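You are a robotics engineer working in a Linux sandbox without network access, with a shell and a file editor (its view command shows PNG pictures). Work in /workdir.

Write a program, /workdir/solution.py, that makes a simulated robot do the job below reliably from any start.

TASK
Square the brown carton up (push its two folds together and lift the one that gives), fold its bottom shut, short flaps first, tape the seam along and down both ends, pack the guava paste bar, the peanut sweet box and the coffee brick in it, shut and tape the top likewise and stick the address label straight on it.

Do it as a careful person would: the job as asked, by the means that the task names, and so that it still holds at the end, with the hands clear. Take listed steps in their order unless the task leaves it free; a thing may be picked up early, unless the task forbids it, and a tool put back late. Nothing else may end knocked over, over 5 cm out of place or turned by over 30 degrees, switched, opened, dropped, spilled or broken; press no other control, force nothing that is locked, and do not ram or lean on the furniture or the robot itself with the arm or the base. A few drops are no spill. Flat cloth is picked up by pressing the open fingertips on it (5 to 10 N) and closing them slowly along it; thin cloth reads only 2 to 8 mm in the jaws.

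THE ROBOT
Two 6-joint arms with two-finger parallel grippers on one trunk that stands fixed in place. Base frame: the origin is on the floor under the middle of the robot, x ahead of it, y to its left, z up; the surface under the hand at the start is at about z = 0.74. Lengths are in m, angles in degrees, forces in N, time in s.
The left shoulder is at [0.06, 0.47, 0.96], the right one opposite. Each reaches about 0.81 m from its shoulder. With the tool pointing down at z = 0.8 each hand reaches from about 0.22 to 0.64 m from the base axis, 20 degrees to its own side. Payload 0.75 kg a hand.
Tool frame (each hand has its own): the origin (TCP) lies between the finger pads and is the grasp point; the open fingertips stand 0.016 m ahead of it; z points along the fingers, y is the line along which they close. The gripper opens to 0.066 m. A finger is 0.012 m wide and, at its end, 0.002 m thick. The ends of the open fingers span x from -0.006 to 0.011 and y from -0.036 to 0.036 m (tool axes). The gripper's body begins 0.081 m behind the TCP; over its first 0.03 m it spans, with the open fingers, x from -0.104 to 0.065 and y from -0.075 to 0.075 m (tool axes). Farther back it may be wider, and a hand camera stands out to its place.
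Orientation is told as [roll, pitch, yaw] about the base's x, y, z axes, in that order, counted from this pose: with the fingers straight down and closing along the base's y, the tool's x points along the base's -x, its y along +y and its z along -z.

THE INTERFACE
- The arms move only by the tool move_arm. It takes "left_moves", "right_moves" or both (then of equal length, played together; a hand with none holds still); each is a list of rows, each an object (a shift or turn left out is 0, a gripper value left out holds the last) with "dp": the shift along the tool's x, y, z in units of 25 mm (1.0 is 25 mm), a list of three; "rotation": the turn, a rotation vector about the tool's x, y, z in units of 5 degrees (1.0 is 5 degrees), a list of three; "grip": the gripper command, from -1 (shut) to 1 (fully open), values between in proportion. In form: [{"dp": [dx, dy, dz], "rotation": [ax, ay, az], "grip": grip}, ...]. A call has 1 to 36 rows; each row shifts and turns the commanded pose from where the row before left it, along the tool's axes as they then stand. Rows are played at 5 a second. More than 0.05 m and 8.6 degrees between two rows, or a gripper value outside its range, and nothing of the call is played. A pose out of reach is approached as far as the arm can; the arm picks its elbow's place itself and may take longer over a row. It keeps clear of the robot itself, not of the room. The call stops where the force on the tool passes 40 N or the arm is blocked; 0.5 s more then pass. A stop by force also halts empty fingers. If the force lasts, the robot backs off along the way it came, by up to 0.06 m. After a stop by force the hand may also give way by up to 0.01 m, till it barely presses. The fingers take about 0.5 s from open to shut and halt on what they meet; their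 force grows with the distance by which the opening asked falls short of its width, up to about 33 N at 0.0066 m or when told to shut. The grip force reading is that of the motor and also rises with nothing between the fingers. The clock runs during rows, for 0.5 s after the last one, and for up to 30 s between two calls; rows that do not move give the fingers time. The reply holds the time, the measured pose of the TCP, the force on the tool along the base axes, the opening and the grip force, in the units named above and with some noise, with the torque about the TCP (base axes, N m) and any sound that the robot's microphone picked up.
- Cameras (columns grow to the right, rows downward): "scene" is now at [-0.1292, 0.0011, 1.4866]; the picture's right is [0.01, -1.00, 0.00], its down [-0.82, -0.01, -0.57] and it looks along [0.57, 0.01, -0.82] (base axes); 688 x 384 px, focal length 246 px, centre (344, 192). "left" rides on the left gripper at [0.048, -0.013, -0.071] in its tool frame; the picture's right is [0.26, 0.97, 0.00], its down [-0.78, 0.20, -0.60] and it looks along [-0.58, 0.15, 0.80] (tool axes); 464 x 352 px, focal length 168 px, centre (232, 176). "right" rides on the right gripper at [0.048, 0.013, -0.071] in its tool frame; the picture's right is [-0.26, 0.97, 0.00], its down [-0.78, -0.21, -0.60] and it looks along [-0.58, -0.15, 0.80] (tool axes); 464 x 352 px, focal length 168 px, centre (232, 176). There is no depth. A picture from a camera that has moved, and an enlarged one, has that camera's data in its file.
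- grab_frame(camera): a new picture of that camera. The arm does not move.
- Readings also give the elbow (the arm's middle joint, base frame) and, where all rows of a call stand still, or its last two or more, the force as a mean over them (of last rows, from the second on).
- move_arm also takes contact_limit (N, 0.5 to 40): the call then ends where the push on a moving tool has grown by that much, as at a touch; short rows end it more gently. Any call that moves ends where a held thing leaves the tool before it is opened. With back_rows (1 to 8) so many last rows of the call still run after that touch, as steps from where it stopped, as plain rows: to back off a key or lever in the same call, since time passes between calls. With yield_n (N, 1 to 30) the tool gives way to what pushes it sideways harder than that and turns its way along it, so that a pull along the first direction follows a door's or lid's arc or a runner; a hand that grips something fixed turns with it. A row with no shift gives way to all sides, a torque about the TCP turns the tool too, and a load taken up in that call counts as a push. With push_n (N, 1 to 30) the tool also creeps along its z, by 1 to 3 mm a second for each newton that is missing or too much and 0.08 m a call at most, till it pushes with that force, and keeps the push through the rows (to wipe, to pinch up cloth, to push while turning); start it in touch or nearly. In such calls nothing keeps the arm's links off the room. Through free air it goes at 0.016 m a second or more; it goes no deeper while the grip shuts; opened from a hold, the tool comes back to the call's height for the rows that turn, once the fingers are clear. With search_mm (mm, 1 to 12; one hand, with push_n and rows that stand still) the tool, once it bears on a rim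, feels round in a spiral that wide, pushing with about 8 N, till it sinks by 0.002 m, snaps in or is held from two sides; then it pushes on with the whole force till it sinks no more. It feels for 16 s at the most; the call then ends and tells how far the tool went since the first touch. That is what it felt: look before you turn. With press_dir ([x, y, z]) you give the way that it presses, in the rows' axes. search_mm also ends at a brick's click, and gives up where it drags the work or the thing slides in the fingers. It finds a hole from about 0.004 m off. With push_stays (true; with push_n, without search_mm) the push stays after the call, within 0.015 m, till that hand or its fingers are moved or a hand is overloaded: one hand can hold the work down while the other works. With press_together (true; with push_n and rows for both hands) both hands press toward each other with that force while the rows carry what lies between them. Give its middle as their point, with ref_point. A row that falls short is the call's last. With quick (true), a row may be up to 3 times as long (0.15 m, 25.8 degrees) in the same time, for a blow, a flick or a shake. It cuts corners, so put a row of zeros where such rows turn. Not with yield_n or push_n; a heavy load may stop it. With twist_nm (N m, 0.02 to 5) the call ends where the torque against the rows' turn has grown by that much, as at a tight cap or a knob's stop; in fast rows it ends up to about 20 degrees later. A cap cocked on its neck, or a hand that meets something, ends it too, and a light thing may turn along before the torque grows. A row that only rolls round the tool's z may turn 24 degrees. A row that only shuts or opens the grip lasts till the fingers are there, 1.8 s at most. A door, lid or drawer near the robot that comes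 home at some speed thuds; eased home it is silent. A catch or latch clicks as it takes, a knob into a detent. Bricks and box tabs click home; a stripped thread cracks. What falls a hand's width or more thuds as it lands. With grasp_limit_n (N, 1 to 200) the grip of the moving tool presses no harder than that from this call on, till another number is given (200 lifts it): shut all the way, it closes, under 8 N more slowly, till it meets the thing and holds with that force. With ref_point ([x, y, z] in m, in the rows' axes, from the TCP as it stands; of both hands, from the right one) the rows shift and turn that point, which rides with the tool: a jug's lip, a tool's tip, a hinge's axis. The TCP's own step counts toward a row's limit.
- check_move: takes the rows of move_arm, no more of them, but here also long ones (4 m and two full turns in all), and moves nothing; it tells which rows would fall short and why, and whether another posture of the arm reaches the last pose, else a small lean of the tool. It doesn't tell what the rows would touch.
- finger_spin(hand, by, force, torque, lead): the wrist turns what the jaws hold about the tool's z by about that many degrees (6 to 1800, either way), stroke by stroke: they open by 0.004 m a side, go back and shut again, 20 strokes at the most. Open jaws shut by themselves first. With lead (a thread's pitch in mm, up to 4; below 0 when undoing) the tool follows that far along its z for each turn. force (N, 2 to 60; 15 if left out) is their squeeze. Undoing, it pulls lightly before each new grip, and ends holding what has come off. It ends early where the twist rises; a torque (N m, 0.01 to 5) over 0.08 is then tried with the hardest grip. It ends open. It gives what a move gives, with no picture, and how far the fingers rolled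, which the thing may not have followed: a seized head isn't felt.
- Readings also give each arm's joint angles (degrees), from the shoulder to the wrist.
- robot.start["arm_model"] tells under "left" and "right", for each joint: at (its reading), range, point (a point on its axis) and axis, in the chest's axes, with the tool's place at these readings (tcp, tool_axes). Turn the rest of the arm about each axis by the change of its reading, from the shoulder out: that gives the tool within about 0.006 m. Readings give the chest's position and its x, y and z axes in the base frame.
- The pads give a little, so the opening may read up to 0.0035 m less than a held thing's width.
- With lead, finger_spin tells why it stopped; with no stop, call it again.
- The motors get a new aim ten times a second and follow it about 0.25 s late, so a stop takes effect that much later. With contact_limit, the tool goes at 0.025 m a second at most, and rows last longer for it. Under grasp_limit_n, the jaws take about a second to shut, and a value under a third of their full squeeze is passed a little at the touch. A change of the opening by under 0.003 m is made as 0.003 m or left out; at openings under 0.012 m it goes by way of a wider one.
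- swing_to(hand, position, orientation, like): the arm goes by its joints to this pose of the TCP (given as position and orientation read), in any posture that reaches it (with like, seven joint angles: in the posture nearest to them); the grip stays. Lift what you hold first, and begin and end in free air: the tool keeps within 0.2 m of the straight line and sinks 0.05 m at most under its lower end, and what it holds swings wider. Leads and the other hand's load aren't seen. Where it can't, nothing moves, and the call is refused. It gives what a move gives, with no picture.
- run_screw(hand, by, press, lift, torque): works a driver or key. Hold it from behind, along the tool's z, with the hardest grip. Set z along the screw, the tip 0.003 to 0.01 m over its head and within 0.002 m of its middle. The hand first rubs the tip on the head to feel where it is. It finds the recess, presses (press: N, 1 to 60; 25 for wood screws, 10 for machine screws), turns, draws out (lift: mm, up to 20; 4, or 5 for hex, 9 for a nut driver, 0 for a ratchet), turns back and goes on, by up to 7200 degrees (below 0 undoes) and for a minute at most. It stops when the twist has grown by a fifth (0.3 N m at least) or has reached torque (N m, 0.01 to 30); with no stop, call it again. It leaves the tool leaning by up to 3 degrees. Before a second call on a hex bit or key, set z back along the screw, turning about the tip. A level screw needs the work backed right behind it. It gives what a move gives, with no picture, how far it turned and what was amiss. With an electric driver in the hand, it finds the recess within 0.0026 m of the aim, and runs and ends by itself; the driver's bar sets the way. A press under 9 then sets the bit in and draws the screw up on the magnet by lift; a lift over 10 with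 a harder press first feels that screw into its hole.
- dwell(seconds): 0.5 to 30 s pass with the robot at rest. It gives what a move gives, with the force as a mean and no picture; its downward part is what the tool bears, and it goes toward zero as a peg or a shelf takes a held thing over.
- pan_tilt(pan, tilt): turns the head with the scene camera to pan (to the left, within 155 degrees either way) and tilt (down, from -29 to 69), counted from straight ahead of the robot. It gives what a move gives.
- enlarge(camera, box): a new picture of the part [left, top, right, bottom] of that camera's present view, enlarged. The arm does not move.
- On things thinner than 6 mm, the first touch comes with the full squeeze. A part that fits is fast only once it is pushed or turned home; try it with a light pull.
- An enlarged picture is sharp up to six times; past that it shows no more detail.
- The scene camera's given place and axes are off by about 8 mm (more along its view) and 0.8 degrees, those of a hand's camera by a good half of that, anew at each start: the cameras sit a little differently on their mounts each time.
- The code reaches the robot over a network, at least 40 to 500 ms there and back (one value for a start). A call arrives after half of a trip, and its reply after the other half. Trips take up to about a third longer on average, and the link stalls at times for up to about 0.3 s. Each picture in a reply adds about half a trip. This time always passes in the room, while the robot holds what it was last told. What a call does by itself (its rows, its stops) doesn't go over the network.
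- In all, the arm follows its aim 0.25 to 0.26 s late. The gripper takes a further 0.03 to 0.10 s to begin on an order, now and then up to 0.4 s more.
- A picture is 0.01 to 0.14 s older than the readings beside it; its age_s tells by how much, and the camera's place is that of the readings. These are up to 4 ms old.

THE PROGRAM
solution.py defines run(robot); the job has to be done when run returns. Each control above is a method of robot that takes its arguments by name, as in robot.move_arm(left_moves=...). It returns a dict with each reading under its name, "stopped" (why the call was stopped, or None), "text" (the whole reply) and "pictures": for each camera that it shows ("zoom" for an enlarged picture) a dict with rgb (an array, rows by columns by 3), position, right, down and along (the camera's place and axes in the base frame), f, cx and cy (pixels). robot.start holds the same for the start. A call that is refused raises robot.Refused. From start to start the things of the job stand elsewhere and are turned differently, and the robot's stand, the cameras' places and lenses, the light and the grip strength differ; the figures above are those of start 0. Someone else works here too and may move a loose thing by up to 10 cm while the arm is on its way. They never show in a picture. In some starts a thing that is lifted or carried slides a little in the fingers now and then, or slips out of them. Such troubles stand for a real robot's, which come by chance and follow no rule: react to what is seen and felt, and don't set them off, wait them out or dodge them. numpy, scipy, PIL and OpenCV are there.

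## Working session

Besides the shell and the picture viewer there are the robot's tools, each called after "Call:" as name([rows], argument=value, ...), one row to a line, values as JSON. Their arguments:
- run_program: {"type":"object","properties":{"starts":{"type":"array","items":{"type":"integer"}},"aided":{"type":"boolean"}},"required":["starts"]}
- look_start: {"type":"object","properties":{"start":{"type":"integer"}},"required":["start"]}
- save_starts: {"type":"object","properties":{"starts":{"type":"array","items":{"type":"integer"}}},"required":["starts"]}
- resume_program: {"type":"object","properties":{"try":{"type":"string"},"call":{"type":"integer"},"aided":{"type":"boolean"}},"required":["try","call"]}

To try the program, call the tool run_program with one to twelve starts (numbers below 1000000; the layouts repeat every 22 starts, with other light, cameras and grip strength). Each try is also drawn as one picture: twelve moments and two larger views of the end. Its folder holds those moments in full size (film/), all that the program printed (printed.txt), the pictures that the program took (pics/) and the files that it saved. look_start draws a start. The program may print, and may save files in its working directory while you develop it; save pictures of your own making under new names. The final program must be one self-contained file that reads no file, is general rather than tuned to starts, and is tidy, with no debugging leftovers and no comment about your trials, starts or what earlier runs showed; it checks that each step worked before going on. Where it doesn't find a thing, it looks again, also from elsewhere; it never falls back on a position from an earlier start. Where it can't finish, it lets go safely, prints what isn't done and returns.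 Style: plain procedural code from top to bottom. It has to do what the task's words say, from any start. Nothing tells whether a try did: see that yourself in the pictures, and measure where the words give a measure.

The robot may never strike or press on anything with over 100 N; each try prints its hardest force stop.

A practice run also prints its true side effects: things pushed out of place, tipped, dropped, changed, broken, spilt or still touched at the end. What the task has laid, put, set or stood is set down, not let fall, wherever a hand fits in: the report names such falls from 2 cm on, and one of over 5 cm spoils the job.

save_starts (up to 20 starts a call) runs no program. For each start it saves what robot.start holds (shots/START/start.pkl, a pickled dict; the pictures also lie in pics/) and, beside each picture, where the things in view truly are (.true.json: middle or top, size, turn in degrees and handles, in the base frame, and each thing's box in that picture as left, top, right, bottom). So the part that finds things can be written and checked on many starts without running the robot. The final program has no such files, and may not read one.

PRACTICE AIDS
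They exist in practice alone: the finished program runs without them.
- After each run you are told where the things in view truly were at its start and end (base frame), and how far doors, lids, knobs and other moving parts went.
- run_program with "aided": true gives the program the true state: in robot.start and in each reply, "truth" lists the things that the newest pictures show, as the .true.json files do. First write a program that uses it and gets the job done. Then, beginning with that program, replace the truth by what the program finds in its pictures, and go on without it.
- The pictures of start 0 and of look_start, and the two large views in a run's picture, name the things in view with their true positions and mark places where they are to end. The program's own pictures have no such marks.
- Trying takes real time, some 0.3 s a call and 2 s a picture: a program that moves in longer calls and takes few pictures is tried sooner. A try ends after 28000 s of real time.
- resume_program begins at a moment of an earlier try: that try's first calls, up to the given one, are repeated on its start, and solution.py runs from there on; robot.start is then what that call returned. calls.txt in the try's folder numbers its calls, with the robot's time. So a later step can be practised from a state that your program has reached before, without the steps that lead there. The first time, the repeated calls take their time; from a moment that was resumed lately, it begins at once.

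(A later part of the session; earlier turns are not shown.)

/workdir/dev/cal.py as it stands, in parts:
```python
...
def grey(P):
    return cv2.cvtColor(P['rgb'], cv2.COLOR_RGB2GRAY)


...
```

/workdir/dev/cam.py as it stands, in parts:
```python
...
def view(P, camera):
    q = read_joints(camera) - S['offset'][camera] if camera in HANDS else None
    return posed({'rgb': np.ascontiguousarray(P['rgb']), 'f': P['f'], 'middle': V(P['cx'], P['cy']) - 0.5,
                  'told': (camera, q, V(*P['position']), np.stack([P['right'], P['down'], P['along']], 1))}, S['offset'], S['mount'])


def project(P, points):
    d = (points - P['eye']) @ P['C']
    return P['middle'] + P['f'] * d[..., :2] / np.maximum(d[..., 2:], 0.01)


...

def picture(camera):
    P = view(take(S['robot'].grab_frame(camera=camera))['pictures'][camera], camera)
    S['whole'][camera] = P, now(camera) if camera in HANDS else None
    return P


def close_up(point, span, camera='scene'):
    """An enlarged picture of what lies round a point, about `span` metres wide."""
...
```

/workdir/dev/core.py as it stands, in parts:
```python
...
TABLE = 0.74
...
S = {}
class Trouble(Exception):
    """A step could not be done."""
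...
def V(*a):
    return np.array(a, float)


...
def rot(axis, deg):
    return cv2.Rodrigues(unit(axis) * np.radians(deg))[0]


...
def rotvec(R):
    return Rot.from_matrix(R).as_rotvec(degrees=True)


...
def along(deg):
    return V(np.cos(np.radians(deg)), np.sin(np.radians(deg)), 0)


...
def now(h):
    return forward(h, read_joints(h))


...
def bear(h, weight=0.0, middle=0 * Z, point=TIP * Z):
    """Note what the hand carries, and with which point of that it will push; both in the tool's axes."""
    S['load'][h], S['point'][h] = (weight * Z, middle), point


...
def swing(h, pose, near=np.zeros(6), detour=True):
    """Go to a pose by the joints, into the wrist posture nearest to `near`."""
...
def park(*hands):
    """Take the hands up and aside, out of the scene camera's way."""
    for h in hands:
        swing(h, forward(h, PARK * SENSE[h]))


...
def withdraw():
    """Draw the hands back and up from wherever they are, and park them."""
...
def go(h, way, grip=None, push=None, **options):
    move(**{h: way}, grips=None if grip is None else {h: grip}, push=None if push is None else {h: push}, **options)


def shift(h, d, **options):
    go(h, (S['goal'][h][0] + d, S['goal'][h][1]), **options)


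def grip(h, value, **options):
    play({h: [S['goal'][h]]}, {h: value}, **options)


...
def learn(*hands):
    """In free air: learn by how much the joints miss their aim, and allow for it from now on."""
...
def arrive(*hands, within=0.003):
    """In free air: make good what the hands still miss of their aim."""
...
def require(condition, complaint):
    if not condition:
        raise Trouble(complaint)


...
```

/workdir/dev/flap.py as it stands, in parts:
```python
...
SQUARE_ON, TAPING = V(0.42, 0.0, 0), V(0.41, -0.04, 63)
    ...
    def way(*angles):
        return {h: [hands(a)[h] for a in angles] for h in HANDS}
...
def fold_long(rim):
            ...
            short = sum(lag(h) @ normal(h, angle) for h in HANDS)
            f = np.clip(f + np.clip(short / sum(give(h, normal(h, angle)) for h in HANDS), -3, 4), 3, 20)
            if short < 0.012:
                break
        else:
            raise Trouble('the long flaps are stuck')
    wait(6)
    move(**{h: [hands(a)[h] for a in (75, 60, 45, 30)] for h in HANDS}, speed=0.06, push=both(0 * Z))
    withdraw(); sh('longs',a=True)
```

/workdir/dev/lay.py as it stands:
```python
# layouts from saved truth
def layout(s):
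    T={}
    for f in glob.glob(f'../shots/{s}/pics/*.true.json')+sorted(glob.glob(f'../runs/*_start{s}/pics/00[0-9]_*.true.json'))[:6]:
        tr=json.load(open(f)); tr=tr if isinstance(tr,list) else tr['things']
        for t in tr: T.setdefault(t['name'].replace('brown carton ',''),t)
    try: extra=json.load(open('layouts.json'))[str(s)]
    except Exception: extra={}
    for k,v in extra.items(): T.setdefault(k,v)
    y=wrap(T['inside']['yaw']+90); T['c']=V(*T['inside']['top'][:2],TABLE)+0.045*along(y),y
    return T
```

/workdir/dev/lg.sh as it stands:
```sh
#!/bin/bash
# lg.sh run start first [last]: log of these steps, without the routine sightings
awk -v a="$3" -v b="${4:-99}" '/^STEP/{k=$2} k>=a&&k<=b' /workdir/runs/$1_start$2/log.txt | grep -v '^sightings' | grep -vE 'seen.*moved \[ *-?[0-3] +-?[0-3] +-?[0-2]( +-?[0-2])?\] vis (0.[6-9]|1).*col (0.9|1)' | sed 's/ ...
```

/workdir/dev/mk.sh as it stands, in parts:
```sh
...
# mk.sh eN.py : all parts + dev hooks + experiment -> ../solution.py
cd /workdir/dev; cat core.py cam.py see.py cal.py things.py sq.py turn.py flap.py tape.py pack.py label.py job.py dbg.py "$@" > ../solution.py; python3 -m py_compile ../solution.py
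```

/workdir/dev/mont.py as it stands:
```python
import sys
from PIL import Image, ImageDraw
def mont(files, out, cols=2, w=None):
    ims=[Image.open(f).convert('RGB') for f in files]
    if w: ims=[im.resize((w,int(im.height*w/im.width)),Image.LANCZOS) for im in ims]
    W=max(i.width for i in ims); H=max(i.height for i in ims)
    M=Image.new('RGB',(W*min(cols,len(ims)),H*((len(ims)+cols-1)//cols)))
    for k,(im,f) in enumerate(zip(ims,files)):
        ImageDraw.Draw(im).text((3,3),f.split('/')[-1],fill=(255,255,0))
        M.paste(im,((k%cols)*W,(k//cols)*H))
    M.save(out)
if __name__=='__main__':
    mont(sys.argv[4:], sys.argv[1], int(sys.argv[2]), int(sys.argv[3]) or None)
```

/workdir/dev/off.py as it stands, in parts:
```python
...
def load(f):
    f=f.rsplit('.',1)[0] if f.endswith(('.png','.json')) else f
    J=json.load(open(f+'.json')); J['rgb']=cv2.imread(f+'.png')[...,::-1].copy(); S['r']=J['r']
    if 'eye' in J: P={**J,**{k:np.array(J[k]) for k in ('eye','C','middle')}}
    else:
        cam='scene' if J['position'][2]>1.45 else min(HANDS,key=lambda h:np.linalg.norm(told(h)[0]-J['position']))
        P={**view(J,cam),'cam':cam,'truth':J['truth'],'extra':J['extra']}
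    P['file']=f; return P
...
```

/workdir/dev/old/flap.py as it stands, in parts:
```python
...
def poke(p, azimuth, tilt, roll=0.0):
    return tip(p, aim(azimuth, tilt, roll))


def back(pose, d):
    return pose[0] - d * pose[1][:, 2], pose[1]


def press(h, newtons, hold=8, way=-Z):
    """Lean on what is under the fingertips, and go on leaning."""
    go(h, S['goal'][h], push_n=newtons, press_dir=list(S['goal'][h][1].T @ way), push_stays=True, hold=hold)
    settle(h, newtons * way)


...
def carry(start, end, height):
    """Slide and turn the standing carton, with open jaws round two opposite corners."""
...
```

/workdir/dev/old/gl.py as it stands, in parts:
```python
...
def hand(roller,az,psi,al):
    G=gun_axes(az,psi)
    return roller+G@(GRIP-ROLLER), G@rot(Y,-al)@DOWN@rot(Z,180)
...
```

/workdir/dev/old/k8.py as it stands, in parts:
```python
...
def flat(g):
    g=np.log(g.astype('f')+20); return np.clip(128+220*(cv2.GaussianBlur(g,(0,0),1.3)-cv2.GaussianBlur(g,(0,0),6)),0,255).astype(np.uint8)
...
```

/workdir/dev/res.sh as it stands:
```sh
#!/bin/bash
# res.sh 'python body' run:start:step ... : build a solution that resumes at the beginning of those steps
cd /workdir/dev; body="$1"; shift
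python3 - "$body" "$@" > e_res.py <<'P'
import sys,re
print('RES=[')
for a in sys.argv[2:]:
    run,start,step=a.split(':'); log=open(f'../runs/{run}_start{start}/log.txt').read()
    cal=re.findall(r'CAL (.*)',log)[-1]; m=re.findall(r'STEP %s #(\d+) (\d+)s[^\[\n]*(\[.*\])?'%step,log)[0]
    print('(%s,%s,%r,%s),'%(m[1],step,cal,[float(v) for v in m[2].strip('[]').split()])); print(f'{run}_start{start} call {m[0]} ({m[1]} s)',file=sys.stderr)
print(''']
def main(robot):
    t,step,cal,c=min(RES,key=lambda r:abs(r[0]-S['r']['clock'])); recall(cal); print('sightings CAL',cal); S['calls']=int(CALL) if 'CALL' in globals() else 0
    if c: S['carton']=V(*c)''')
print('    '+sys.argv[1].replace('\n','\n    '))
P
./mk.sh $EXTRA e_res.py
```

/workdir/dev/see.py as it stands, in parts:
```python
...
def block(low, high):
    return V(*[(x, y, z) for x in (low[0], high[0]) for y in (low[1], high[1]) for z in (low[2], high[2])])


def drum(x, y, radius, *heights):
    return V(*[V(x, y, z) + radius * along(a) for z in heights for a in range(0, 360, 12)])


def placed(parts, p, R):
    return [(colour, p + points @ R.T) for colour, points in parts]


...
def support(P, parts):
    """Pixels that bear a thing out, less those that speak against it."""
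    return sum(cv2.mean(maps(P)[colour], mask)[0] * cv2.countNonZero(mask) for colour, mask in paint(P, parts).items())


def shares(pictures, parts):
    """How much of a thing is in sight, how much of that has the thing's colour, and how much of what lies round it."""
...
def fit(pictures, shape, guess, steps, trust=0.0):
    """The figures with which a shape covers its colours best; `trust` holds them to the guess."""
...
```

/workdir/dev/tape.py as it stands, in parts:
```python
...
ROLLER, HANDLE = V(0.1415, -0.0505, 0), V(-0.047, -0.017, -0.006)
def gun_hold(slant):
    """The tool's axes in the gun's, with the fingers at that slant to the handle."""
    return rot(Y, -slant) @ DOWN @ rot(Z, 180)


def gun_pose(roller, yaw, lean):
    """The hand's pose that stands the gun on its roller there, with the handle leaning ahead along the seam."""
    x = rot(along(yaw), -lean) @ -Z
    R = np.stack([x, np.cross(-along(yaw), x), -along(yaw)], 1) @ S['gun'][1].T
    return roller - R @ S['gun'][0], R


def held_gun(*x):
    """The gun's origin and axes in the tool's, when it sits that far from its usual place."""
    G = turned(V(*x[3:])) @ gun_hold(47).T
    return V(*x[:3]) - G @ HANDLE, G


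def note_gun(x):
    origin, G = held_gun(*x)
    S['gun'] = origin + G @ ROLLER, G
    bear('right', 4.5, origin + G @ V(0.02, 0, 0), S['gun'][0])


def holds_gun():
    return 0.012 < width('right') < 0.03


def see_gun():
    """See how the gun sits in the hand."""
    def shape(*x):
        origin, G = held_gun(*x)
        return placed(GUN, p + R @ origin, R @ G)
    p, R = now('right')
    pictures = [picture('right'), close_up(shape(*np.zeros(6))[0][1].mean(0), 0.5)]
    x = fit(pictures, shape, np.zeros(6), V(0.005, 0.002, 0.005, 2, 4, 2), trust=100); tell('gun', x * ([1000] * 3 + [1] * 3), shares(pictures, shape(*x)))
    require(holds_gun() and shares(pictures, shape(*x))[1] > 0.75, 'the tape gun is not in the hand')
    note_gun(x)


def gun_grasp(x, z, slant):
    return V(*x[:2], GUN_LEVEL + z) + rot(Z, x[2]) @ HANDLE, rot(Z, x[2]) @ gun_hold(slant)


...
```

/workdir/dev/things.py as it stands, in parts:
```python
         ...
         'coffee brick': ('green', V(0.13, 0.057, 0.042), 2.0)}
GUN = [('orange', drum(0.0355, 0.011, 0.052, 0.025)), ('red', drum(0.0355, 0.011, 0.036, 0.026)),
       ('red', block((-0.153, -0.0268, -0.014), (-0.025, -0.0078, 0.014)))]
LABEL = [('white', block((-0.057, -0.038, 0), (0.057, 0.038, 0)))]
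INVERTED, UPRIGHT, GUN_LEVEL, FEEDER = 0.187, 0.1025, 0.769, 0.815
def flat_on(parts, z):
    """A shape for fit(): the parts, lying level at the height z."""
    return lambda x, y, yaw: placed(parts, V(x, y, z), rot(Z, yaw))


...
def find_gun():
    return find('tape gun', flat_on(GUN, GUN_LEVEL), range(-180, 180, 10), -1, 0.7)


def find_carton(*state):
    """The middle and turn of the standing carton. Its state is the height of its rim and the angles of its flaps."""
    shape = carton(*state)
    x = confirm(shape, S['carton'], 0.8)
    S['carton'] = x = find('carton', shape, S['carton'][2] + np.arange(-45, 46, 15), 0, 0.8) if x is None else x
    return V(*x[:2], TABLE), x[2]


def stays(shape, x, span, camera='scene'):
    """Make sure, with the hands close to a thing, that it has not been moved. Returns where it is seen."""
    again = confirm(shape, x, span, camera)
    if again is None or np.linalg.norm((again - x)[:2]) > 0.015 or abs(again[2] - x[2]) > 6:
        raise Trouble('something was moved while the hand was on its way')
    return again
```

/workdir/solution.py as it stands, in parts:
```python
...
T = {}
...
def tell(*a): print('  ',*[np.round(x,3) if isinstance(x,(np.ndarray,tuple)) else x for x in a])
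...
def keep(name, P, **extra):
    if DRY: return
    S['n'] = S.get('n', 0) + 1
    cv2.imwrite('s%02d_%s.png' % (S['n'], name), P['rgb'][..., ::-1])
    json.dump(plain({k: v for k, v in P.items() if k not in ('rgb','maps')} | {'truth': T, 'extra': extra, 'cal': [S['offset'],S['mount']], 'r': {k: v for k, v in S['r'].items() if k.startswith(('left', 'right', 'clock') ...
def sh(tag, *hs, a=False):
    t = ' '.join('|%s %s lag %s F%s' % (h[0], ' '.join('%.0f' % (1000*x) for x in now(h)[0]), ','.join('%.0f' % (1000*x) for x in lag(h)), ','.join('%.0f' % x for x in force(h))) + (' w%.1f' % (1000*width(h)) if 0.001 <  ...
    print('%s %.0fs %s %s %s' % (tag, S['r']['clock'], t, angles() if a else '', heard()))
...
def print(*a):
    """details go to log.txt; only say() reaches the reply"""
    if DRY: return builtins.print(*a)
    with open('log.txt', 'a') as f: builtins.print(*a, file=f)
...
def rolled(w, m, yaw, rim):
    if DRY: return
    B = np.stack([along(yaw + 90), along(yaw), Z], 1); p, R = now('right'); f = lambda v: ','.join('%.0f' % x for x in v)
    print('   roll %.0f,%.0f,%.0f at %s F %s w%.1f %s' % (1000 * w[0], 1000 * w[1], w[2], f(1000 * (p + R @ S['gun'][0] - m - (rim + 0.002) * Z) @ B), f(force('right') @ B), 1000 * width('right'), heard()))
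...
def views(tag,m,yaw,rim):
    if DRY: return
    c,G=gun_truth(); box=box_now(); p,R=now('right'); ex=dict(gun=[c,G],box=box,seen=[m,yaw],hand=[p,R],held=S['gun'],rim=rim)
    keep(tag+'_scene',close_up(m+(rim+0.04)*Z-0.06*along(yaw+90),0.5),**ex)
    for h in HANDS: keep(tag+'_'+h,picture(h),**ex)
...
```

View /tmp/m.png

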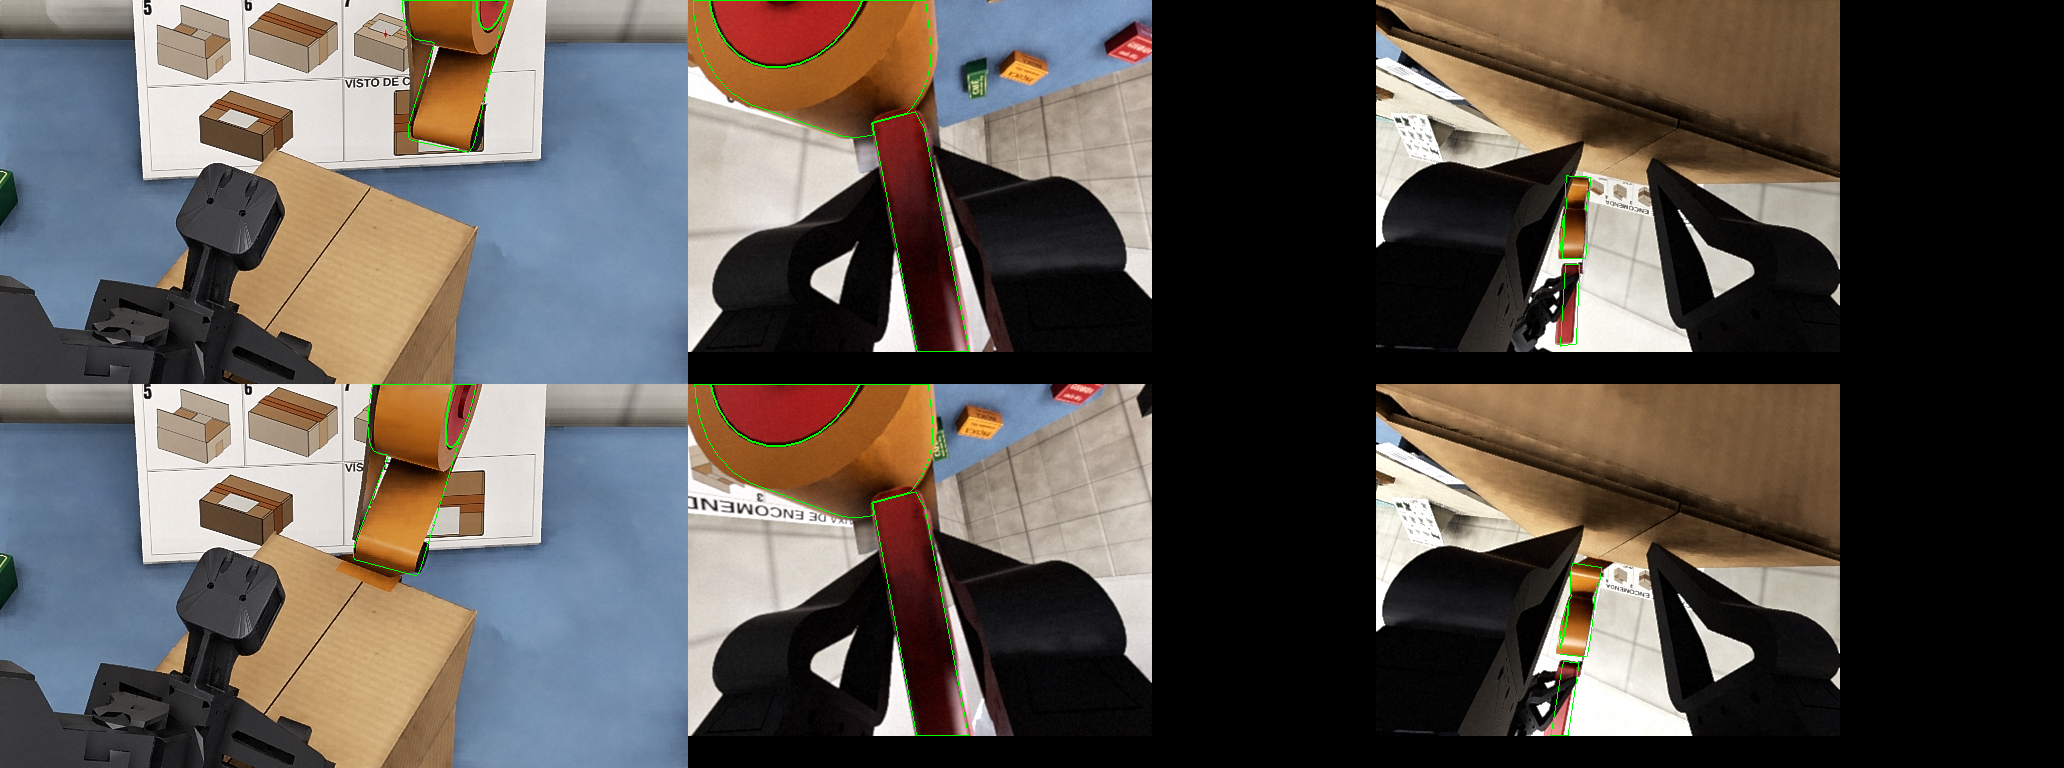

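```bash
cd /workdir/dev; grep -H "^   gun \[" ../runs/*/log.txt ../runs/09[2-9]*/printed.txt | cut -c1-150; ls ../shots | head -30; cat k24.py k27.py | cut -c1-200; ls ../runs/10[1-4]*/ | grep -c png
```

```text
../runs/102_start5/log.txt:   gun [ 5.411 -1.306 -1.979 -0.465 -2.24   0.864] [0.812 0.892 0.176]
../runs/102_start5/log.txt:   gun [ 8.758 -0.846  1.466 -5.195  1.59   6.293] [0.86  0.964 0.213]
../runs/102_start5/log.txt:   gun [ 9.218 -1.254  3.087 -5.092  2.276  5.816] [0.864 0.953 0.203]
../runs/102_start8/log.txt:   gun [-9.708  0.334 24.141 -0.529 -8.902  0.298] [0.926 0.93  0.149]
../runs/102_start8/log.txt:   gun [-12.268  -0.969  16.624  -0.881 -23.974  -0.607] [0.675 0.886 0.194]
../runs/102_start8/log.txt:   gun [-10.846  -2.002  22.091  -0.55  -22.95   -0.308] [0.806 0.902 0.184]
../runs/104_start5/log.txt:   gun [ 1.19  -1.544 -3.198  1.169  7.53   1.162] [0.913 0.906 0.165]
../runs/105_start5/log.txt:   gun [ 2.037 -1.418 -2.325  1.144  6.735  1.409] [0.911 0.91  0.162]
../runs/092_start5/printed.txt:   gun [ 0.154 -0.901 -2.27   0.238 15.324  1.584] [0.917 0.932]
../runs/092_start5/printed.txt:   gun [ 7.448 -1.591  2.814 -1.956 -0.452  0.359] [0.859 0.898]
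0
1
10
11
12
13
14
15
16
17
18
19
2
20
21
3
4
5
6
7
8
9
exec(open('off.py').read())
src=open('dbg.py').read(); exec(src[src.index('CAL={'):src.index('def plain')])
o,m=CAL[5]; S['offset']={h:V(*o[h]) for h in HANDS}; S['mount']={c:V(*m[c]) for c in m}
ims=[]
for f,name in (('s01_over','guava paste bar'),('s05_over','peanut sweet box'),('s09_over','coffee brick')):
    P=load('../runs/071_start5/'+f); t=P['truth'][name]; tr=V(*t['centre'][:2],t['yaw']); shape=ware(name)
    for d in ((0,0,0),(0.006,-0.006,4),(-0.006,0.006,-4)):
        x=fit([P],shape,tr+d,V(0.008,0.008,4)); print(name,((x-tr)[:2]@rot(Z,tr[2])[:2,:2]*1000),round(x[2]-tr[2],1),np.round(shares([P],shape(*x)),2))
    ims.append(overlay(P,shape(*x)))
    hsv=cv2.cvtColor(P['rgb'].astype('f')/255,cv2.COLOR_RGB2HSV); mk=list(paint(P,shape(*x)).values())[0]>0
    print(np.percentile(hsv[mk],(10,30,50,70,90),axis=0).T)
for f in ('s04_near','s05_done'):
    P=load('../runs/092_start5/'+f); x=fit([P],carton(UPRIGHT,90,90,90),V(0.418,-0.039,66),V(0.008,0.008,4)); print(x*(1000,1000,1),shares([P],carton(UPRIGHT,90,90,90)(*x)))
    hsv=cv2.cvtColor(cv2.GaussianBlur(P['rgb'].astype('f')/255,(0,0),1),cv2.COLOR_RGB2HSV); m=V(*x[:2],TABLE); n,t=along(x[2]),along(x[2]+90)
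    for e,z in ((-0.11,0),(0,0),(0.11,0),(0.1235,-0.01),(0.1235,-0.03),(0.1235,-0.05)):
        px=project(P,m+e*t+(UPRIGHT+0.002+z)*Z+np.outer(np.arange(-0.06,0.061,0.01),n)).round().astype(int); print(e,z,hsv[px[:,1],px[:,0],1])
    ims.append(overlay(P,carton(UPRIGHT,90,90,90)(*x)))
P=load('../runs/092_start5/s02_pregun'); t=P['truth']['red tape gun']; tr=V(*t['centre'][:2],t['yaw']); shape=flat_on(GUN,GUN_LEVEL)
x=fit([P],shape,tr,V(0.008,0.008,4)); print((x-tr)*(1000,1000,1),shares([P],shape(*x))); ims.append(overlay(P,shape(*x)))
show(ims,3)
exec(open('off.py').read()); exec(open('lay.py').read())
for s in sorted(map(int,os.listdir('../shots'))):
    st=pickle.load(open(f'../shots/{s}/start.pkl','rb')); S['r']=st; P=view(st['pictures']['scene'],'scene'); T=layout(s%22)
    hsv=cv2.cvtColor(P['rgb'].astype('f')/255,cv2.COLOR_RGB2HSV); out=[]
    def med(parts,q=50,er=3):
        m=cv2.erode(list(paint(P,parts).values())[0],np.ones((er,er)))>0; m&=hsv[...,2]>0.25
        if m.sum()<5: return None
        return P['rgb'][m].astype('f')/255
    def f(px,bright=False):
        if px is None: return '      -       '
        if bright: px=px[px.sum(1)>=np.percentile(px.sum(1),70)]
        h=cv2.cvtColor(np.median(px,0)[None,None].astype('f'),cv2.COLOR_RGB2HSV)[0,0]; return '%3.0f %.2f %.2f'%tuple(h)
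    l=T['address label']; c,y=T['c']; p=T['peanut sweet box']
    print('%4d'%s,'label',f(med(flat_on(LABEL,FEEDER)(*l['centre'][:2],l['yaw']+90)),1),'| carton',f(med(tube(*c[:2],y),er=9)),'| peanut',f(med(ware('peanut sweet box')(*p['centre'][:2],p['yaw']))),'|
40
```

```bash
cd /workdir/dev; cat > k32.py <<'E'
exec(open('off.py').read())
exec(open('tape.py').read())
for tag in ('far','top'):
    Ps={cam:load(glob.glob(f'../runs/105_start5/s0*_{tag}_{cam}.png')[0]) for cam in ('scene','left','right')}
    ex=Ps['scene']['extra']; c,G=map(np.array,ex['gun']); p,R=map(np.array,ex['hand']); m,yaw=ex['seen']; m=V(*m); mt,yt=ex['box']; mt=V(*mt)
    B=np.stack([along(yaw+90),along(yaw),Z],1); Bt=np.stack([along(yt+90),along(yt),Z],1)
    print(tag,'true',1000*(c+G@ROLLER-mt-0.189*Z)@Bt,'abs',1000*(c+G@ROLLER-m-0.189*Z)@B, 'true in hand', 1000*R.T@(c+G@HANDLE-p), rotvec(R.T@G@gun_hold(47)))
    for a in (-40,-20,0,28):
      for SIDES in ((-0.024,0.024),(-0.023,0.025)):
        HELD=[('orange', np.r_[drum(0.1415, -0.0505, 0.0125, *SIDES), drum(0.0355+0.052*np.cos(np.radians(a)),0.011+0.052*np.sin(np.radians(a)),0,*SIDES)]),('orange', drum(0.0355, 0.011, 0.052, *SIDES))]+GUN[1:]
        def shape(*x):
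            origin, G = held_gun(*x)
            return placed(HELD, p + R @ origin, R @ G)
        pics=[Ps[k] for k in ('scene','right')]
        x = fit(pics, shape, np.zeros(6), V(0.005, 0.002, 0.005, 2, 4, 2), trust=100)
        o,Gh=held_gun(*x)
        print(a,SIDES,x*([1000]*3+[1]*3),1000*(p+R@(o+Gh@ROLLER)-m-0.189*Z)@B,[round(support(P,shape(*x))) for P in pics])
E
python3 k32.py
```

```text
far true [-190.42  -32.39   18.64] abs [-184.02  -37.6    18.64] true in hand [ 9.11 -1.28 -5.79] [-1.01  9.02 -0.58]
-40 (-0.024, 0.024) [ 2.34 -2.7   3.39 -0.44 10.71 -0.1 ] [-185.69  -31.39   17.88] [6989, 32072]
-40 (-0.023, 0.025) [ 2.18 -2.48  2.24 -0.48 10.3   0.09] [-184.78  -30.69   18.49] [6981, 32215]
-20 (-0.024, 0.024) [ 2.32 -2.66  3.   -0.19 10.45  0.07] [-185.76  -30.66   17.96] [7240, 32055]
-20 (-0.023, 0.025) [ 2.2  -2.55  2.89 -0.04 10.29  0.19] [-185.67  -30.     17.96] [7213, 32307]
0 (-0.024, 0.024) [ 1.99 -2.32  2.02  0.13 10.22  0.64] [-184.53  -29.93   18.59] [7382, 32106]
0 (-0.023, 0.025) [ 2.11 -2.52  2.42  0.18  9.86  0.36] [-185.69  -28.71   18.04] [7365, 32331]
28 (-0.024, 0.024) [ 2.16 -2.31  2.23  0.51  9.86  0.5 ] [-185.79  -28.7    18.07] [7365, 32084]
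28 (-0.023, 0.025) [ 2.15 -2.59  2.25  0.63  9.39  0.56] [-186.28  -27.09   17.8 ] [7297, 32340]
top true [-122.1   -12.46   26.68] abs [-116.55  -14.96   26.68] true in hand [ 9.95 -1.74 -4.76] [0.29 8.23 0.23]
-40 (-0.024, 0.024) [ 4.03 -2.21  3.89 -1.15 10.56 -0.14] [-114.88  -12.98   26.65] [9625, 29768]
-40 (-0.023, 0.025) [ 3.89 -2.29  3.64 -0.88 10.24  0.05] [-114.99  -11.84   26.8 ] [9501, 29914]
-20 (-0.024, 0.024) [ 4.   -2.17  3.5  -1.16 10.4  -0.1 ] [-114.69  -12.73   26.9 ] [9720, 29730]
-20 (-0.023, 0.025) [ 3.86 -2.32  4.01 -0.57 10.28  0.15] [-115.41  -11.47   26.51] [9577, 29994]
0 (-0.024, 0.024) [ 4.06 -2.29  4.33 -1.01 10.67 -0.14] [-115.22  -12.93   26.33] [9782, 29837]
0 (-0.023, 0.025) [ 3.97 -2.46  4.57 -0.57 10.49  0.  ] [-115.94  -11.85   26.08] [9670, 30008]
28 (-0.024, 0.024) [ 4.   -2.36  3.98 -0.87 10.38  0.04] [-115.14  -12.09   26.53] [9707, 29820]
28 (-0.023, 0.025) [ 3.82 -2.04  3.22 -0.62  9.84  0.15] [-114.99  -10.65   26.94] [9564, 29881]
```

```bash
cd /workdir/dev; cat > k33.py <<'E'
exec(open('off.py').read())
def sample(P, values, points):
    return cv2.remap(values, project(P, points).reshape(-1, points.shape[-2], 2).astype('f'), None, cv2.INTER_LINEAR)
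def seam(P,m,yaw,rim):
    light = np.log(grey(P).astype('f') + 10)
    def darkness(n, turn):
        points = m + n * along(yaw) + (rim + 0.002) * Z + np.outer(np.linspace(-0.115, 0.03, 50), along(yaw + turn + 90))
        left, line, right = sample(P, light, points + V(-0.003, 0, 0.003)[:, None, None] * along(yaw))
        return np.clip(np.minimum(left, right) - line, 0, 0.4).mean()
    r=sorted(((darkness(n,a),n,a) for n in np.arange(-0.012,0.0121,0.0005) for a in np.arange(-4,4.1,0.4)),reverse=True)
    return r[0],r[len(r)//2]
for f in sorted(glob.glob('../runs/105_start5/s0[14]*.png')):
    P=load(f); ex=P['extra']; m,yaw=ex['seen']; m=V(*m); mt,yt=ex['box']; t=time.time()
    print(seam(P,m,yaw,ex['rim']), (V(*mt)-m)@along(yaw), yt-yaw,time.time()-t)
E
python3 k33.py
```

```text
((np.float32(0.3982562), np.float64(0.005000000000000015), np.float64(-2.0000000000000004)), (np.float32(0.0031594466), np.float64(-0.0029999999999999923), np.float64(-2.4000000000000004))) 0.002360525479845726 -2.2853132581650755 0.05194592475891113
((np.float32(0.36050943), np.float64(0.005000000000000015), np.float64(-1.6000000000000005)), (np.float32(0.004144735), np.float64(-0.006499999999999995), np.float64(3.1999999999999984))) 0.002360525479845726 -2.2853132581650755 0.04835033416748047
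```

```bash
cd /workdir/dev; cp tape.py old/tape_105.py; python3 - <<'E'
s=open('things.py').read()
s=s.replace("""GUN = [('orange', drum(0.0355, 0.011, 0.052, 0.025)), ('red', drum(0.0355, 0.011, 0.036, 0.026)),
       ('red', block((-0.153, -0.0268, -0.014), (-0.025, -0.0078, 0.014)))]
""","""GUN = [('orange', drum(0.0355, 0.011, 0.052, -0.024, 0.024)), ('red', drum(0.0355, 0.011, 0.036, 0.026)),
       ('red', block((-0.153, -0.0268, -0.014), (-0.025, -0.0078, 0.014)))]
BAND = [('orange', np.r_[drum(0.1415, -0.0505, 0.0125, -0.024, 0.024), drum(0.087, 0.015, 0, -0.024, 0.024)])]
""")
open('things.py','w').write(s)
s=open('cam.py').read()
s=s.replace('''def picture(camera):''','''def sample(P, values, points):
    """The values that a map of the picture has along rows of points."""
    return cv2.remap(values, project(P, points).astype('f'), None, cv2.INTER_LINEAR)


def picture(camera):''')
open('cam.py','w').write(s)
s=open('tape.py').read()
a=s.index('def see_gun'); b=s.index('def gun_grasp')
s=s[:a]+'''def see_gun():
    """See how the gun sits in the hand."""
    def shape(*x):
        origin, G = held_gun(*x)
        return placed(BAND + GUN, p + R @ origin, R @ G)
    p, R = now('right')
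    pictures = [picture('right'), close_up(shape(*np.zeros(6))[0][1].mean(0) + 0.03 * Z, 0.5)]
    x = fit(pictures, shape, np.zeros(6), V(0.005, 0.002, 0.005, 2, 4, 2), trust=100); tell('gun', x * ([1000] * 3 + [1] * 3), shares(pictures, shape(*x)))
    require(holds_gun() and shares(pictures, shape(*x))[1] > 0.75, 'the tape gun is not in the hand')
    note_gun(x)
    require(np.linalg.norm(x[:3]) < 0.016 and x[4] > -10, 'the tape gun has slid in the fingers')


'''+s[b:]
a=s.index('def gun_grasp'); 
s=s[:a]+'''def gun_grasp(x, z, slant, point=HANDLE):
    return V(*x[:2], GUN_LEVEL + z) + rot(Z, x[2]) @ point, rot(Z, x[2]) @ gun_hold(slant)


def roller():
    p, R = now('right')
    return p + R @ S['gun'][0]


def take_gun():
    def over(z):
        return gun_grasp(x, z, 20)
    x = find_gun()
    swing('right', over(0.14), V(0, 0, 0, 0, 0, -130))
    go('right', over(0.045), grip=0.5, hold=1)
    learn('right')
    x = stays(flat_on(GUN, GUN_LEVEL), x, 0.6, 'right')
    go('right', over(0), speed=0.06)
    grip('right', -1, grasp_limit_n=200); sh('shut','right')
    if not holds_gun():
        grip('right', 0.6)
        raise Trouble('the tape gun is not between the fingers')
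    S.setdefault('gun place', x)
    note_gun(np.zeros(6))
    go('right', over(0.17), speed=0.08)


def lay_gun():
    """Lift the gun clear of the carton and lay it back, nose first; it pivots in the fingers till it lies flat."""
    def over(z):
        return gun_grasp(S['gun place'], z, 28, ROLLER - S['gun'][1].T @ S['gun'][0])
    (p, R), at = now('right'), roller()
    high = TABLE + INVERTED + 0.035
    go('right', [(p + max(high - at[2], 0) * Z, R), (p + V(0.45, -0.25, high) - at, R)], speed=0.1, push=0 * Z)
    go('right', [over(0.22), over(0.13)], speed=0.15)
    learn('right')
    go('right', over(0.015), speed=0.06)
    go('right', over(0.015), push_n=7, press_dir=list(over(0)[1].T @ -Z), hold=10); sh('laid','right')
    bear('right')
    grip('right', 0.6)
    go('right', back(S['goal']['right'], 0.03), speed=0.05)
    shift('right', 0.12 * Z)


def hold_seam(m, yaw, rim):
    """Press both long flaps shut with the left hand's fingers astride the seam."""
    def fingers(z):
        return poke(m + 0.07 * along(yaw + 90) + (rim + z) * Z, yaw - 90, 48)
    swing('left', fingers(0.14), V(0, 0, 0, -90, 0, 90))
    go('left', fingers(0.075), grip=1)
    arrive('left')
    go('left', fingers(0.018), speed=0.05, push=-12 * Z)
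    go('left', fingers(0.008), speed=0.02, grip=0.3, push=-16 * Z)
    press('left', 20); sh('held','left',a=True)


def find_seam(rim):
    """The middle and turn of the shut carton, put right by the dark line between its flaps where that shows."""
    def darkness(x):
        line = m + x[0] * along(yaw) + (rim + 0.002) * Z + np.outer(np.linspace(-0.115, 0.03, 50), along(yaw + x[1] + 90))
        left, middle, right = sample(P, light, V(*[line + d * along(yaw) for d in (-0.003, 0, 0.003)]))
        return np.clip(np.minimum(left, right) - middle, 0, 0.4).mean()
    m, yaw = find_carton(rim, 90, 90, 90)
    P = close_up(m + rim * Z, 0.4)
    light = np.log(grey(P).astype('f') + 10)
    best = max(((n, turn) for n in np.arange(-0.012, 0.012, 0.0005) for turn in np.arange(-4, 4, 0.4)), key=darkness); tell('seam', V(*best), darkness(best))
    return (m + best[0] * along(yaw), yaw + best[1]) if darkness(best) > 0.15 else (m, yaw)


def run_tape(rim):
    """Roll a strip up the far wall, along the seam and down the near wall, and cut it there."""
    def at(e, z, lean):
        return gun_pose(m + e * along(yaw + 90) + (rim + 0.002 + z) * Z, yaw, lean)
    def roll(way, push, speed=0.025, **options):
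        go('right', [at(*w) for w in way], speed=speed, push=push, **options); rolled(way[-1], m, yaw, rim)
    def roll_on(e, **options):
        roll([(e, 0.012, 0)], 2 * t - 10 * Z, 0.035, push_n=8, press_dir=list(at(e, 0, 0)[1].T @ -Z), **options)
        require(abs(roller()[2] - TABLE - rim - 0.014) < 0.014, 'the roller is not on the carton')
    def anchor(z):
        return poke(m + 0.058 * along(yaw) - 0.02 * t + (rim + z) * Z, -100, 50)
    m, yaw = find_carton(rim, 84, S['long flaps'], S['long flaps'])
    go('right', at(-0.18, 0.02, 10), speed=0.12, turn=25)
    learn('right')
    hold_seam(*find_carton(rim, 84, S['long flaps'], S['long flaps']), rim)
    see_gun()
    m, yaw = find_seam(rim)
    t, end = along(yaw + 90), 0.1355; views('far',m,yaw,rim)
    go('right', at(-0.155, -0.06, 3), speed=0.05)
    arrive('right')
    roll([(-end + 0.01, -0.053, 3)], 5 * t + 2 * Z, hold=2)
    roll([(-end + 0.012, -0.008, 3)], 6 * t + 2 * Z)
    roll([(-end + 0.002, 0.01, 3), (-end + 0.008, 0.02, 3), (-0.098, 0.016, 0)], 2 * t)
    roll_on(-0.098, hold=7)
    for e in (-0.07, -0.04, -0.01):
        roll_on(e)
    S['long flaps'] = 90
    p, R = S['goal']['left']
    go('left', [(p + 0.05 * Z, R), (p + V(0, 0.16, 0.08), R)], push=0 * Z)
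    swing('left', back(anchor(0.05), 0.08))
    for e in (0.03, 0.07):
        roll_on(e)
    go('left', anchor(0.03), grip=0.4)
    learn('left')
    go('left', anchor(0.004), speed=0.04, push=-10 * Z)
    press('left', 20)
    roll_on(0.104)
    roll([(0.108, 0.026, 0)], 1 * t, 0.03)
    roll([(0.135, 0.024, 40), (0.148, 0.012, 52), (0.148, -0.012, 52)], 1 * t, 0.04)
    roll([(end - 0.006, -0.012, 52)], -4 * t, hold=2)
    for z in (-0.03, -0.046):
        roll([(end - 0.008, z, 52)], -5 * t - 1 * Z)
    for lean in (44, 38, 32):
        roll([(end - 0.008, -0.046, lean)], -5 * t, turn=12)
    roll([(end + 0.012, -0.045, 45), (end + 0.015, 0.0, 52), (0.13, 0.035, 55)], 0 * t, 0.05)


def tape_shows(P, points, across):
    """At how many of these points the picture shows the tape's stronger colour, against the bare card on both sides."""
    strength = cv2.cvtColor(cv2.GaussianBlur(P['rgb'].astype('f') / 255, (0, 0), 1), cv2.COLOR_RGB2HSV)[..., 1]
    rows = sample(P, strength, V(*[points + d * across for d in (-0.003, 0.003, -0.06, 0.06)]))
    return np.mean(rows[:2].min(0) - rows[2:].min(0) > 0.13)


def taped(rim):
    """Whether tape shows all along the seam and down both end walls."""
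    m, yaw = find_carton(rim, 90, 90, 90)
    n, t, top = along(yaw), along(yaw + 90), m + (rim + 0.002) * Z
    wall = top - np.outer(np.linspace(0.01, 0.028, 4), Z)
    P = close_up(top, 0.5); keep('taped',P)
    swing('right', poke(top - 0.2 * t - 0.08 * n + 0.07 * Z, yaw - 10, 20))
    Q = picture('right'); keep('farwall',Q)
    park('right')
    shown = [tape_shows(P, top + np.outer(np.linspace(-0.11, 0.11, 12), t), n), tape_shows(P, wall + 0.1235 * t, n), tape_shows(Q, wall - 0.1235 * t, n)]; tell('tape', shown)
    return min(shown[:2]) > 0.7


def tape(rim):
    carry(TAPING, rim, 84, S['long flaps'], S['long flaps'])
    withdraw()
    take_gun()
    try:
        run_tape(rim)
    finally:
        if holds_gun():
            lay_gun()
    withdraw()
    require(taped(rim), 'the tape is not all along the seam and down both ends')
'''
open('tape.py','w').write(s)
s=open('flap.py').read()
s=s.replace("    withdraw(); sh('longs',a=True)\n","    S['long flaps'] = 52\n    withdraw(); sh('longs',a=True)\n")
open('flap.py','w').write(s)
E
sed -i "s/    if c: S\['carton'\]=V(\*c)'''/    S['long flaps']=52\n    if c: S['carton']=V(*c)'''/" res.sh; grep -n "long flaps" res.sh
cat > k34.py <<'E'
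exec(open('off.py').read()); exec(open('lay.py').read())
OLD=[('orange', drum(0.0355, 0.011, 0.052, 0.025))]+GUN[1:]
for f in ['../runs/092_start5/s02_pregun']:
    P=load(f); t=P['truth']['red tape gun']; tr=V(*t['centre'][:2],t['yaw'])
    for parts in (OLD,GUN,BAND+GUN):
        shape=flat_on(parts,GUN_LEVEL); x=fit([P],shape,tr,V(0.008,0.008,4)); print((x-tr)*(1000,1000,1),np.round(shares([P],shape(*x)),2))
for s in range(0,22,3):
    st=pickle.load(open(f'../shots/{s}/start.pkl','rb')); S['r']=st; P=view(st['pictures']['scene'],'scene'); t=layout(s)['red tape gun']; tr=V(*t['centre'][:2],t['yaw'])
    print(s,end=' ')
    for parts in (OLD,GUN,BAND+GUN):
        shape=flat_on(parts,GUN_LEVEL); x=fit([P],shape,tr,V(0.008,0.008,4)); print(((x-tr)*(1000,1000,1)).round(),np.round(shares([P],shape(*x))[1],2),end=' | ')
    print()
E
python3 k34.py; ./res.sh 'globals()["rolled"]=gs
do_steps(step,step)' 102:5:6 102:8:6
```

```text
14:    S['long flaps']=52
[ 4.07  2.99 -1.09] [1.   0.98 0.  ]
[ 4.32  3.35 -0.86] [1.   0.95 0.  ]
[ 4.32  3.35 -0.86] [1.   0.95 0.  ]
0 [-0. 14.  0.] 0.82 | [ 1. 14.  0.] 0.8 | [ 0. 14.  0.] 0.76 | 
3 [ 9. -6. -2.] 0.83 | [11. -8. -3.] 0.84 | [11. -8. -3.] 0.84 | 
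6 [8. 7. 1.] 0.87 | [10.  6. -0.] 0.85 | [9. 7. 1.] 0.82 | 
9 [ 16. -17.   0.] 0.87 | [ 18. -19.  -1.] 0.88 | [ 17. -18.  -0.] 0.83 | Traceback (most recent call last):
  File "/workdir/dev/k34.py", line 8, in <module>
    st=pickle.load(open(f'../shots/{s}/start.pkl','rb')); S['r']=st; P=view(st['pictures']['scene'],'scene'); t=layout(s)['red tape gun']; tr=V(*t['centre'][:2],t['yaw'])
                                                                                                                ~~~~~~~~~^^^^^^^^^^^^^^^^
KeyError: 'red tape gun'
102_start5 call 182 (289 s)
102_start8 call 176 (290 s)
```

Call:
resume_program(try="102_start5", call=182, aided=true)

```text
start 5: the program ran to its end; ended at 402 s after 91 calls; force stops 0; side effects: none; picture: runs/106_start5/film.png
truly, at the start (base frame, m): brown carton middle [0.386, 0.149, 0.742], turned -90.0 degrees; guava paste bar middle [0.328, 0.419, 0.759], turned 126.0 degrees; brown carton inside top [0.342, 0.149, 0.828], turned -90.0 degrees; peanut sweet box middle [0.555, 0.333, 0.759], turned -58.0 degrees; coffee brick middle [0.679, 0.294, 0.761], turned -110.0 degrees; address label middle [0.41, -0.486, 0.815], turned -89.0 degrees; brown carton left wall middle [0.386, 0.184, 0.749], turned to 2.0 degrees (shut 90.0, open 0.0); brown carton left top flap middle [0.476, 0.185, 0.749], turned to 0.0 degrees (shut 90.0, open 0.0); brown carton left bottom flap middle [0.296, 0.184, 0.749], turned to 0.0 degrees (shut 90.0, open 0.0); brown carton back bottom flap middle [0.293, -0.021, 0.752], turned to 0.0 degrees (shut 90.0, open 0.0); brown carton front top flap middle [0.48, 0.149, 0.742], turned to 0.0 degrees (shut 90.0, open 0.0); brown carton back wall middle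 [0.387, -0.021, 0.752], turned to 178.0 degrees (shut 90.0, open 0.0); brown carton front bottom flap middle [0.293, 0.148, 0.742], turned to 0.0 degrees (shut 90.0, open 0.0); brown carton back top flap middle [0.481, -0.02, 0.752], turned to 0.0 degrees (shut 90.0, open 0.0)
truly, at the end (base frame, m): brown carton middle [0.36, -0.118, 0.876], turned -30.0 degrees; guava paste bar middle [0.328, 0.419, 0.759], turned 126.0 degrees; brown carton inside top [0.404, -0.043, 0.921], turned -30.0 degrees; peanut sweet box middle [0.555, 0.333, 0.759], turned -58.0 degrees; coffee brick middle [0.679, 0.294, 0.761], turned -110.0 degrees; address label middle [0.41, -0.486, 0.815], turned -89.0 degrees; label feeder middle [0.436, -0.485, 0.777], turned -89.0 degrees; red tape gun middle [0.499, -0.31, 0.769], turned -6.0 degrees
truly, parts that move: brown carton left wall turns from 90 (shut) to 0 (open) degrees: 2 at the start, 2 to 89.5 on the way, 89.5 at the end; brown carton left top flap turns from 90 (shut) to 0 (open) degrees: 0 at the start, 0 to 0 on the way, 0 at the end; brown carton left bottom flap turns from 90 (shut) to 0 (open) degrees: 0 at the start, 0 to 90.3 on the way, 90.1 at the end; brown carton back bottom flap turns from 90 (shut) to 0 (open) degrees: 0 at the start, 0 to 90.3 on the way, 90.3 at the end; brown carton front top flap turns from 90 (shut) to 0 (open) degrees: 0 at the start, -10.8 to 0 on the way, -7.6 at the end; brown carton back wall turns from 90 (shut) to 0 (open) degrees: 178 at the start, 90.5 to 178 on the way, 90.5 at the end; brown carton front bottom flap turns from 90 (shut) to 0 (open) degrees: 0 at the start, 0 to 90.3 on the way, 90.2 at the end; brown carton back top flap turns from 90 (shut) to 0 (open)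 degrees: 0 at the start, 0 to 0.9 on the way, 0.7 at the end
TROUBLE #87 402s the tape is not all along the seam and down both ends | tape:1204
ABORT step 6 SystemExit('trouble')
```

```bash
cd /workdir/dev; W=200 ./lg.sh 106 5 6; python3 mont.py /tmp/m.png 2 688 ../runs/106_start5/s*_taped.png ../runs/106_start5/s*_farwall.png
```

```text
STEP 6 #0 289s taping the bottom [ 0.4062 -0.043 62.5094]
 seen brown5 scene [408 -47 62] moved [ 1 -4 0] vis 0.96 col 0.98 spilt 0.06
 seen red3 scene [ 502 -307 -5] moved [0 7 5] vis 1.00 col 0.94 spilt 0.05
shut 297s |r 450 -316 763 lag -0,-0,-0 F0,-0,5 w21.8 
held 316s |l 333 -13 946 lag 0,0,0 F-0,1,22 w42.9 ftf=-6 br[359, -120, 876] -30.0 
 gun [ 1.263 -1.796 1.958 0.219 12.68 0.45 ] [0.93 0.855 0.044]
 seam [ 0.005 -2. ] 0.39653277
 roll -126,-53,3 fk -124,1,-49 true -136,-1,-50 psi4 axis 0,-2 twist -1,1,2 F -12,11,-4 w22.1 box 5,-3,-0 HEARD rip
 roll -124,-8,3 fk -111,7,3 true -133,1,4 psi6 axis 0,-2 twist -0,0,6 F -8,3,-7 w23.1 box 5,-3,-0 HEARD rip, rip
 roll -98,16,0 fk -76,5,20 true -80,-4,18 psi-3 axis 2,-0 twist 2,-1,-0 F -6,11,-2 w21.8 box 5,-1,-0 
 roll -98,12,0 fk -79,5,13 true -84,-7,11 psi-1 axis -2,-1 twist -2,-1,0 F -4,7,7 w21.8 box 5,-0,-0 HEARD rip
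 roll -70,12,0 fk -64,2,13 true -68,-10,11 psi0 axis -1,-1 twist -1,-0,-0 F -4,7,8 w21.8 box 5,1,-0 HEARD rip
 roll -40,12,0 fk -33,1,12 true -36,-10,11 psi-0 axis 2,-1 twist 2,-0,-0 F -5,8,8 w21.8 box 4,2,-0 HEARD rip
 roll -10,12,0 fk -3,1,12 true -7,-17,11 psi-0 axis -2,-0 twist -2,-1,0 F -5,7,7 w21.8 box 5,3,-0 
 roll 30,12,0 fk 39,0,12 true 33,-11,11 psi-0 axis 3,0 twist 3,-1,0 F -3,8,8 w21.8 box 5,-0,-0 
 roll 70,12,0 fk 79,-0,12 true 76,-14,12 psi-1 axis -2,0 twist -1,-1,-0 F -2,8,8 w21.8 box 5,-1,-0 HEARD snap
 roll 104,12,0 fk 114,-0,12 true 109,-13,10 psi-1 axis 1,0 twist 1,-1,0 F -1,7,7 w21.8 box 5,-0,-0 
 roll 108,26,0 fk 117,-3,21 true 114,-20,21 psi-2 axis -2,1 twist -2,-2,-1 F -1,-3,-8 w21.8 box 5,-0,-0 
 roll 148,-12,52 fk 151,-3,-23 true 146,-19,-24 psi51 axis 1,1 twist 0,-2,-1 F 1,1,-1 w21.8 box 5,1,-0 
 roll 130,-12,52 fk 136,-1,-20 true 136,-20,-25 psi50 axis 1,1 twist 1,-3,-2 F 13,9,-5 w22.4 box 5,1,-0 
 roll 128,-30,52 fk 133,1,-32 true 135,-19,-40 psi50 axis 1,1 twist 1,-3,-3 F 8,-0,1 w22.4 box 5,1,-0 
 roll 128,-46,52 fk 132,1,-48 true 135,-17,-56 psi50 axis 1,1 twist 1,-3,-4 F 7,-1,1 w22.8 box 4,0,-0 
 roll 128,-46,44 fk 125,-0,-49 true 137,-17,-60 psi40 axis 1,1 twist 2,-3,-6 F 13,9,-5 w23.4 box 4,0,-0 
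 roll 128,-46,38 fk 126,1,-49 true 138,-17,-59 psi35 axis 1,1 twist 2,-3,-6 F 12,10,-5 w23.4 box 4,0,-0 
 roll 128,-46,32 fk 127,2,-45 true 141,-16,-54 psi29 axis 0,1 twist 2,-3,-6 F 12,7,-3 w23.4 box 4,0,-0 
 roll 130,35,55 fk 125,-1,27 true 137,-19,11 psi49 axis 4,0 twist 2,-3,-7 F 1,3,-9 w23.4 box 4,0,-0 
laid 387s |r 449 -318 761 lag -2,-1,18 F-4,-2,7 w21.8 
 seen brown5 scene [409 -45 61] moved [ 4 3 -2] vis 0.94 col 0.98 spilt 0.04
 tape [np.float64(0.4166666666666667), np.float64(0.0), np.float64(0.5)]
TROUBLE #87 402s the tape is not all along the seam and down both ends | tape:1204
at 402s |l 385 528 1096 lag 1,-1,2 F5,-0,2 w45.9 |r 386 -528 1097 lag 0,1,1 F6,-0,2 w52.8 
ABORT step 6 SystemExit('trouble') 
```

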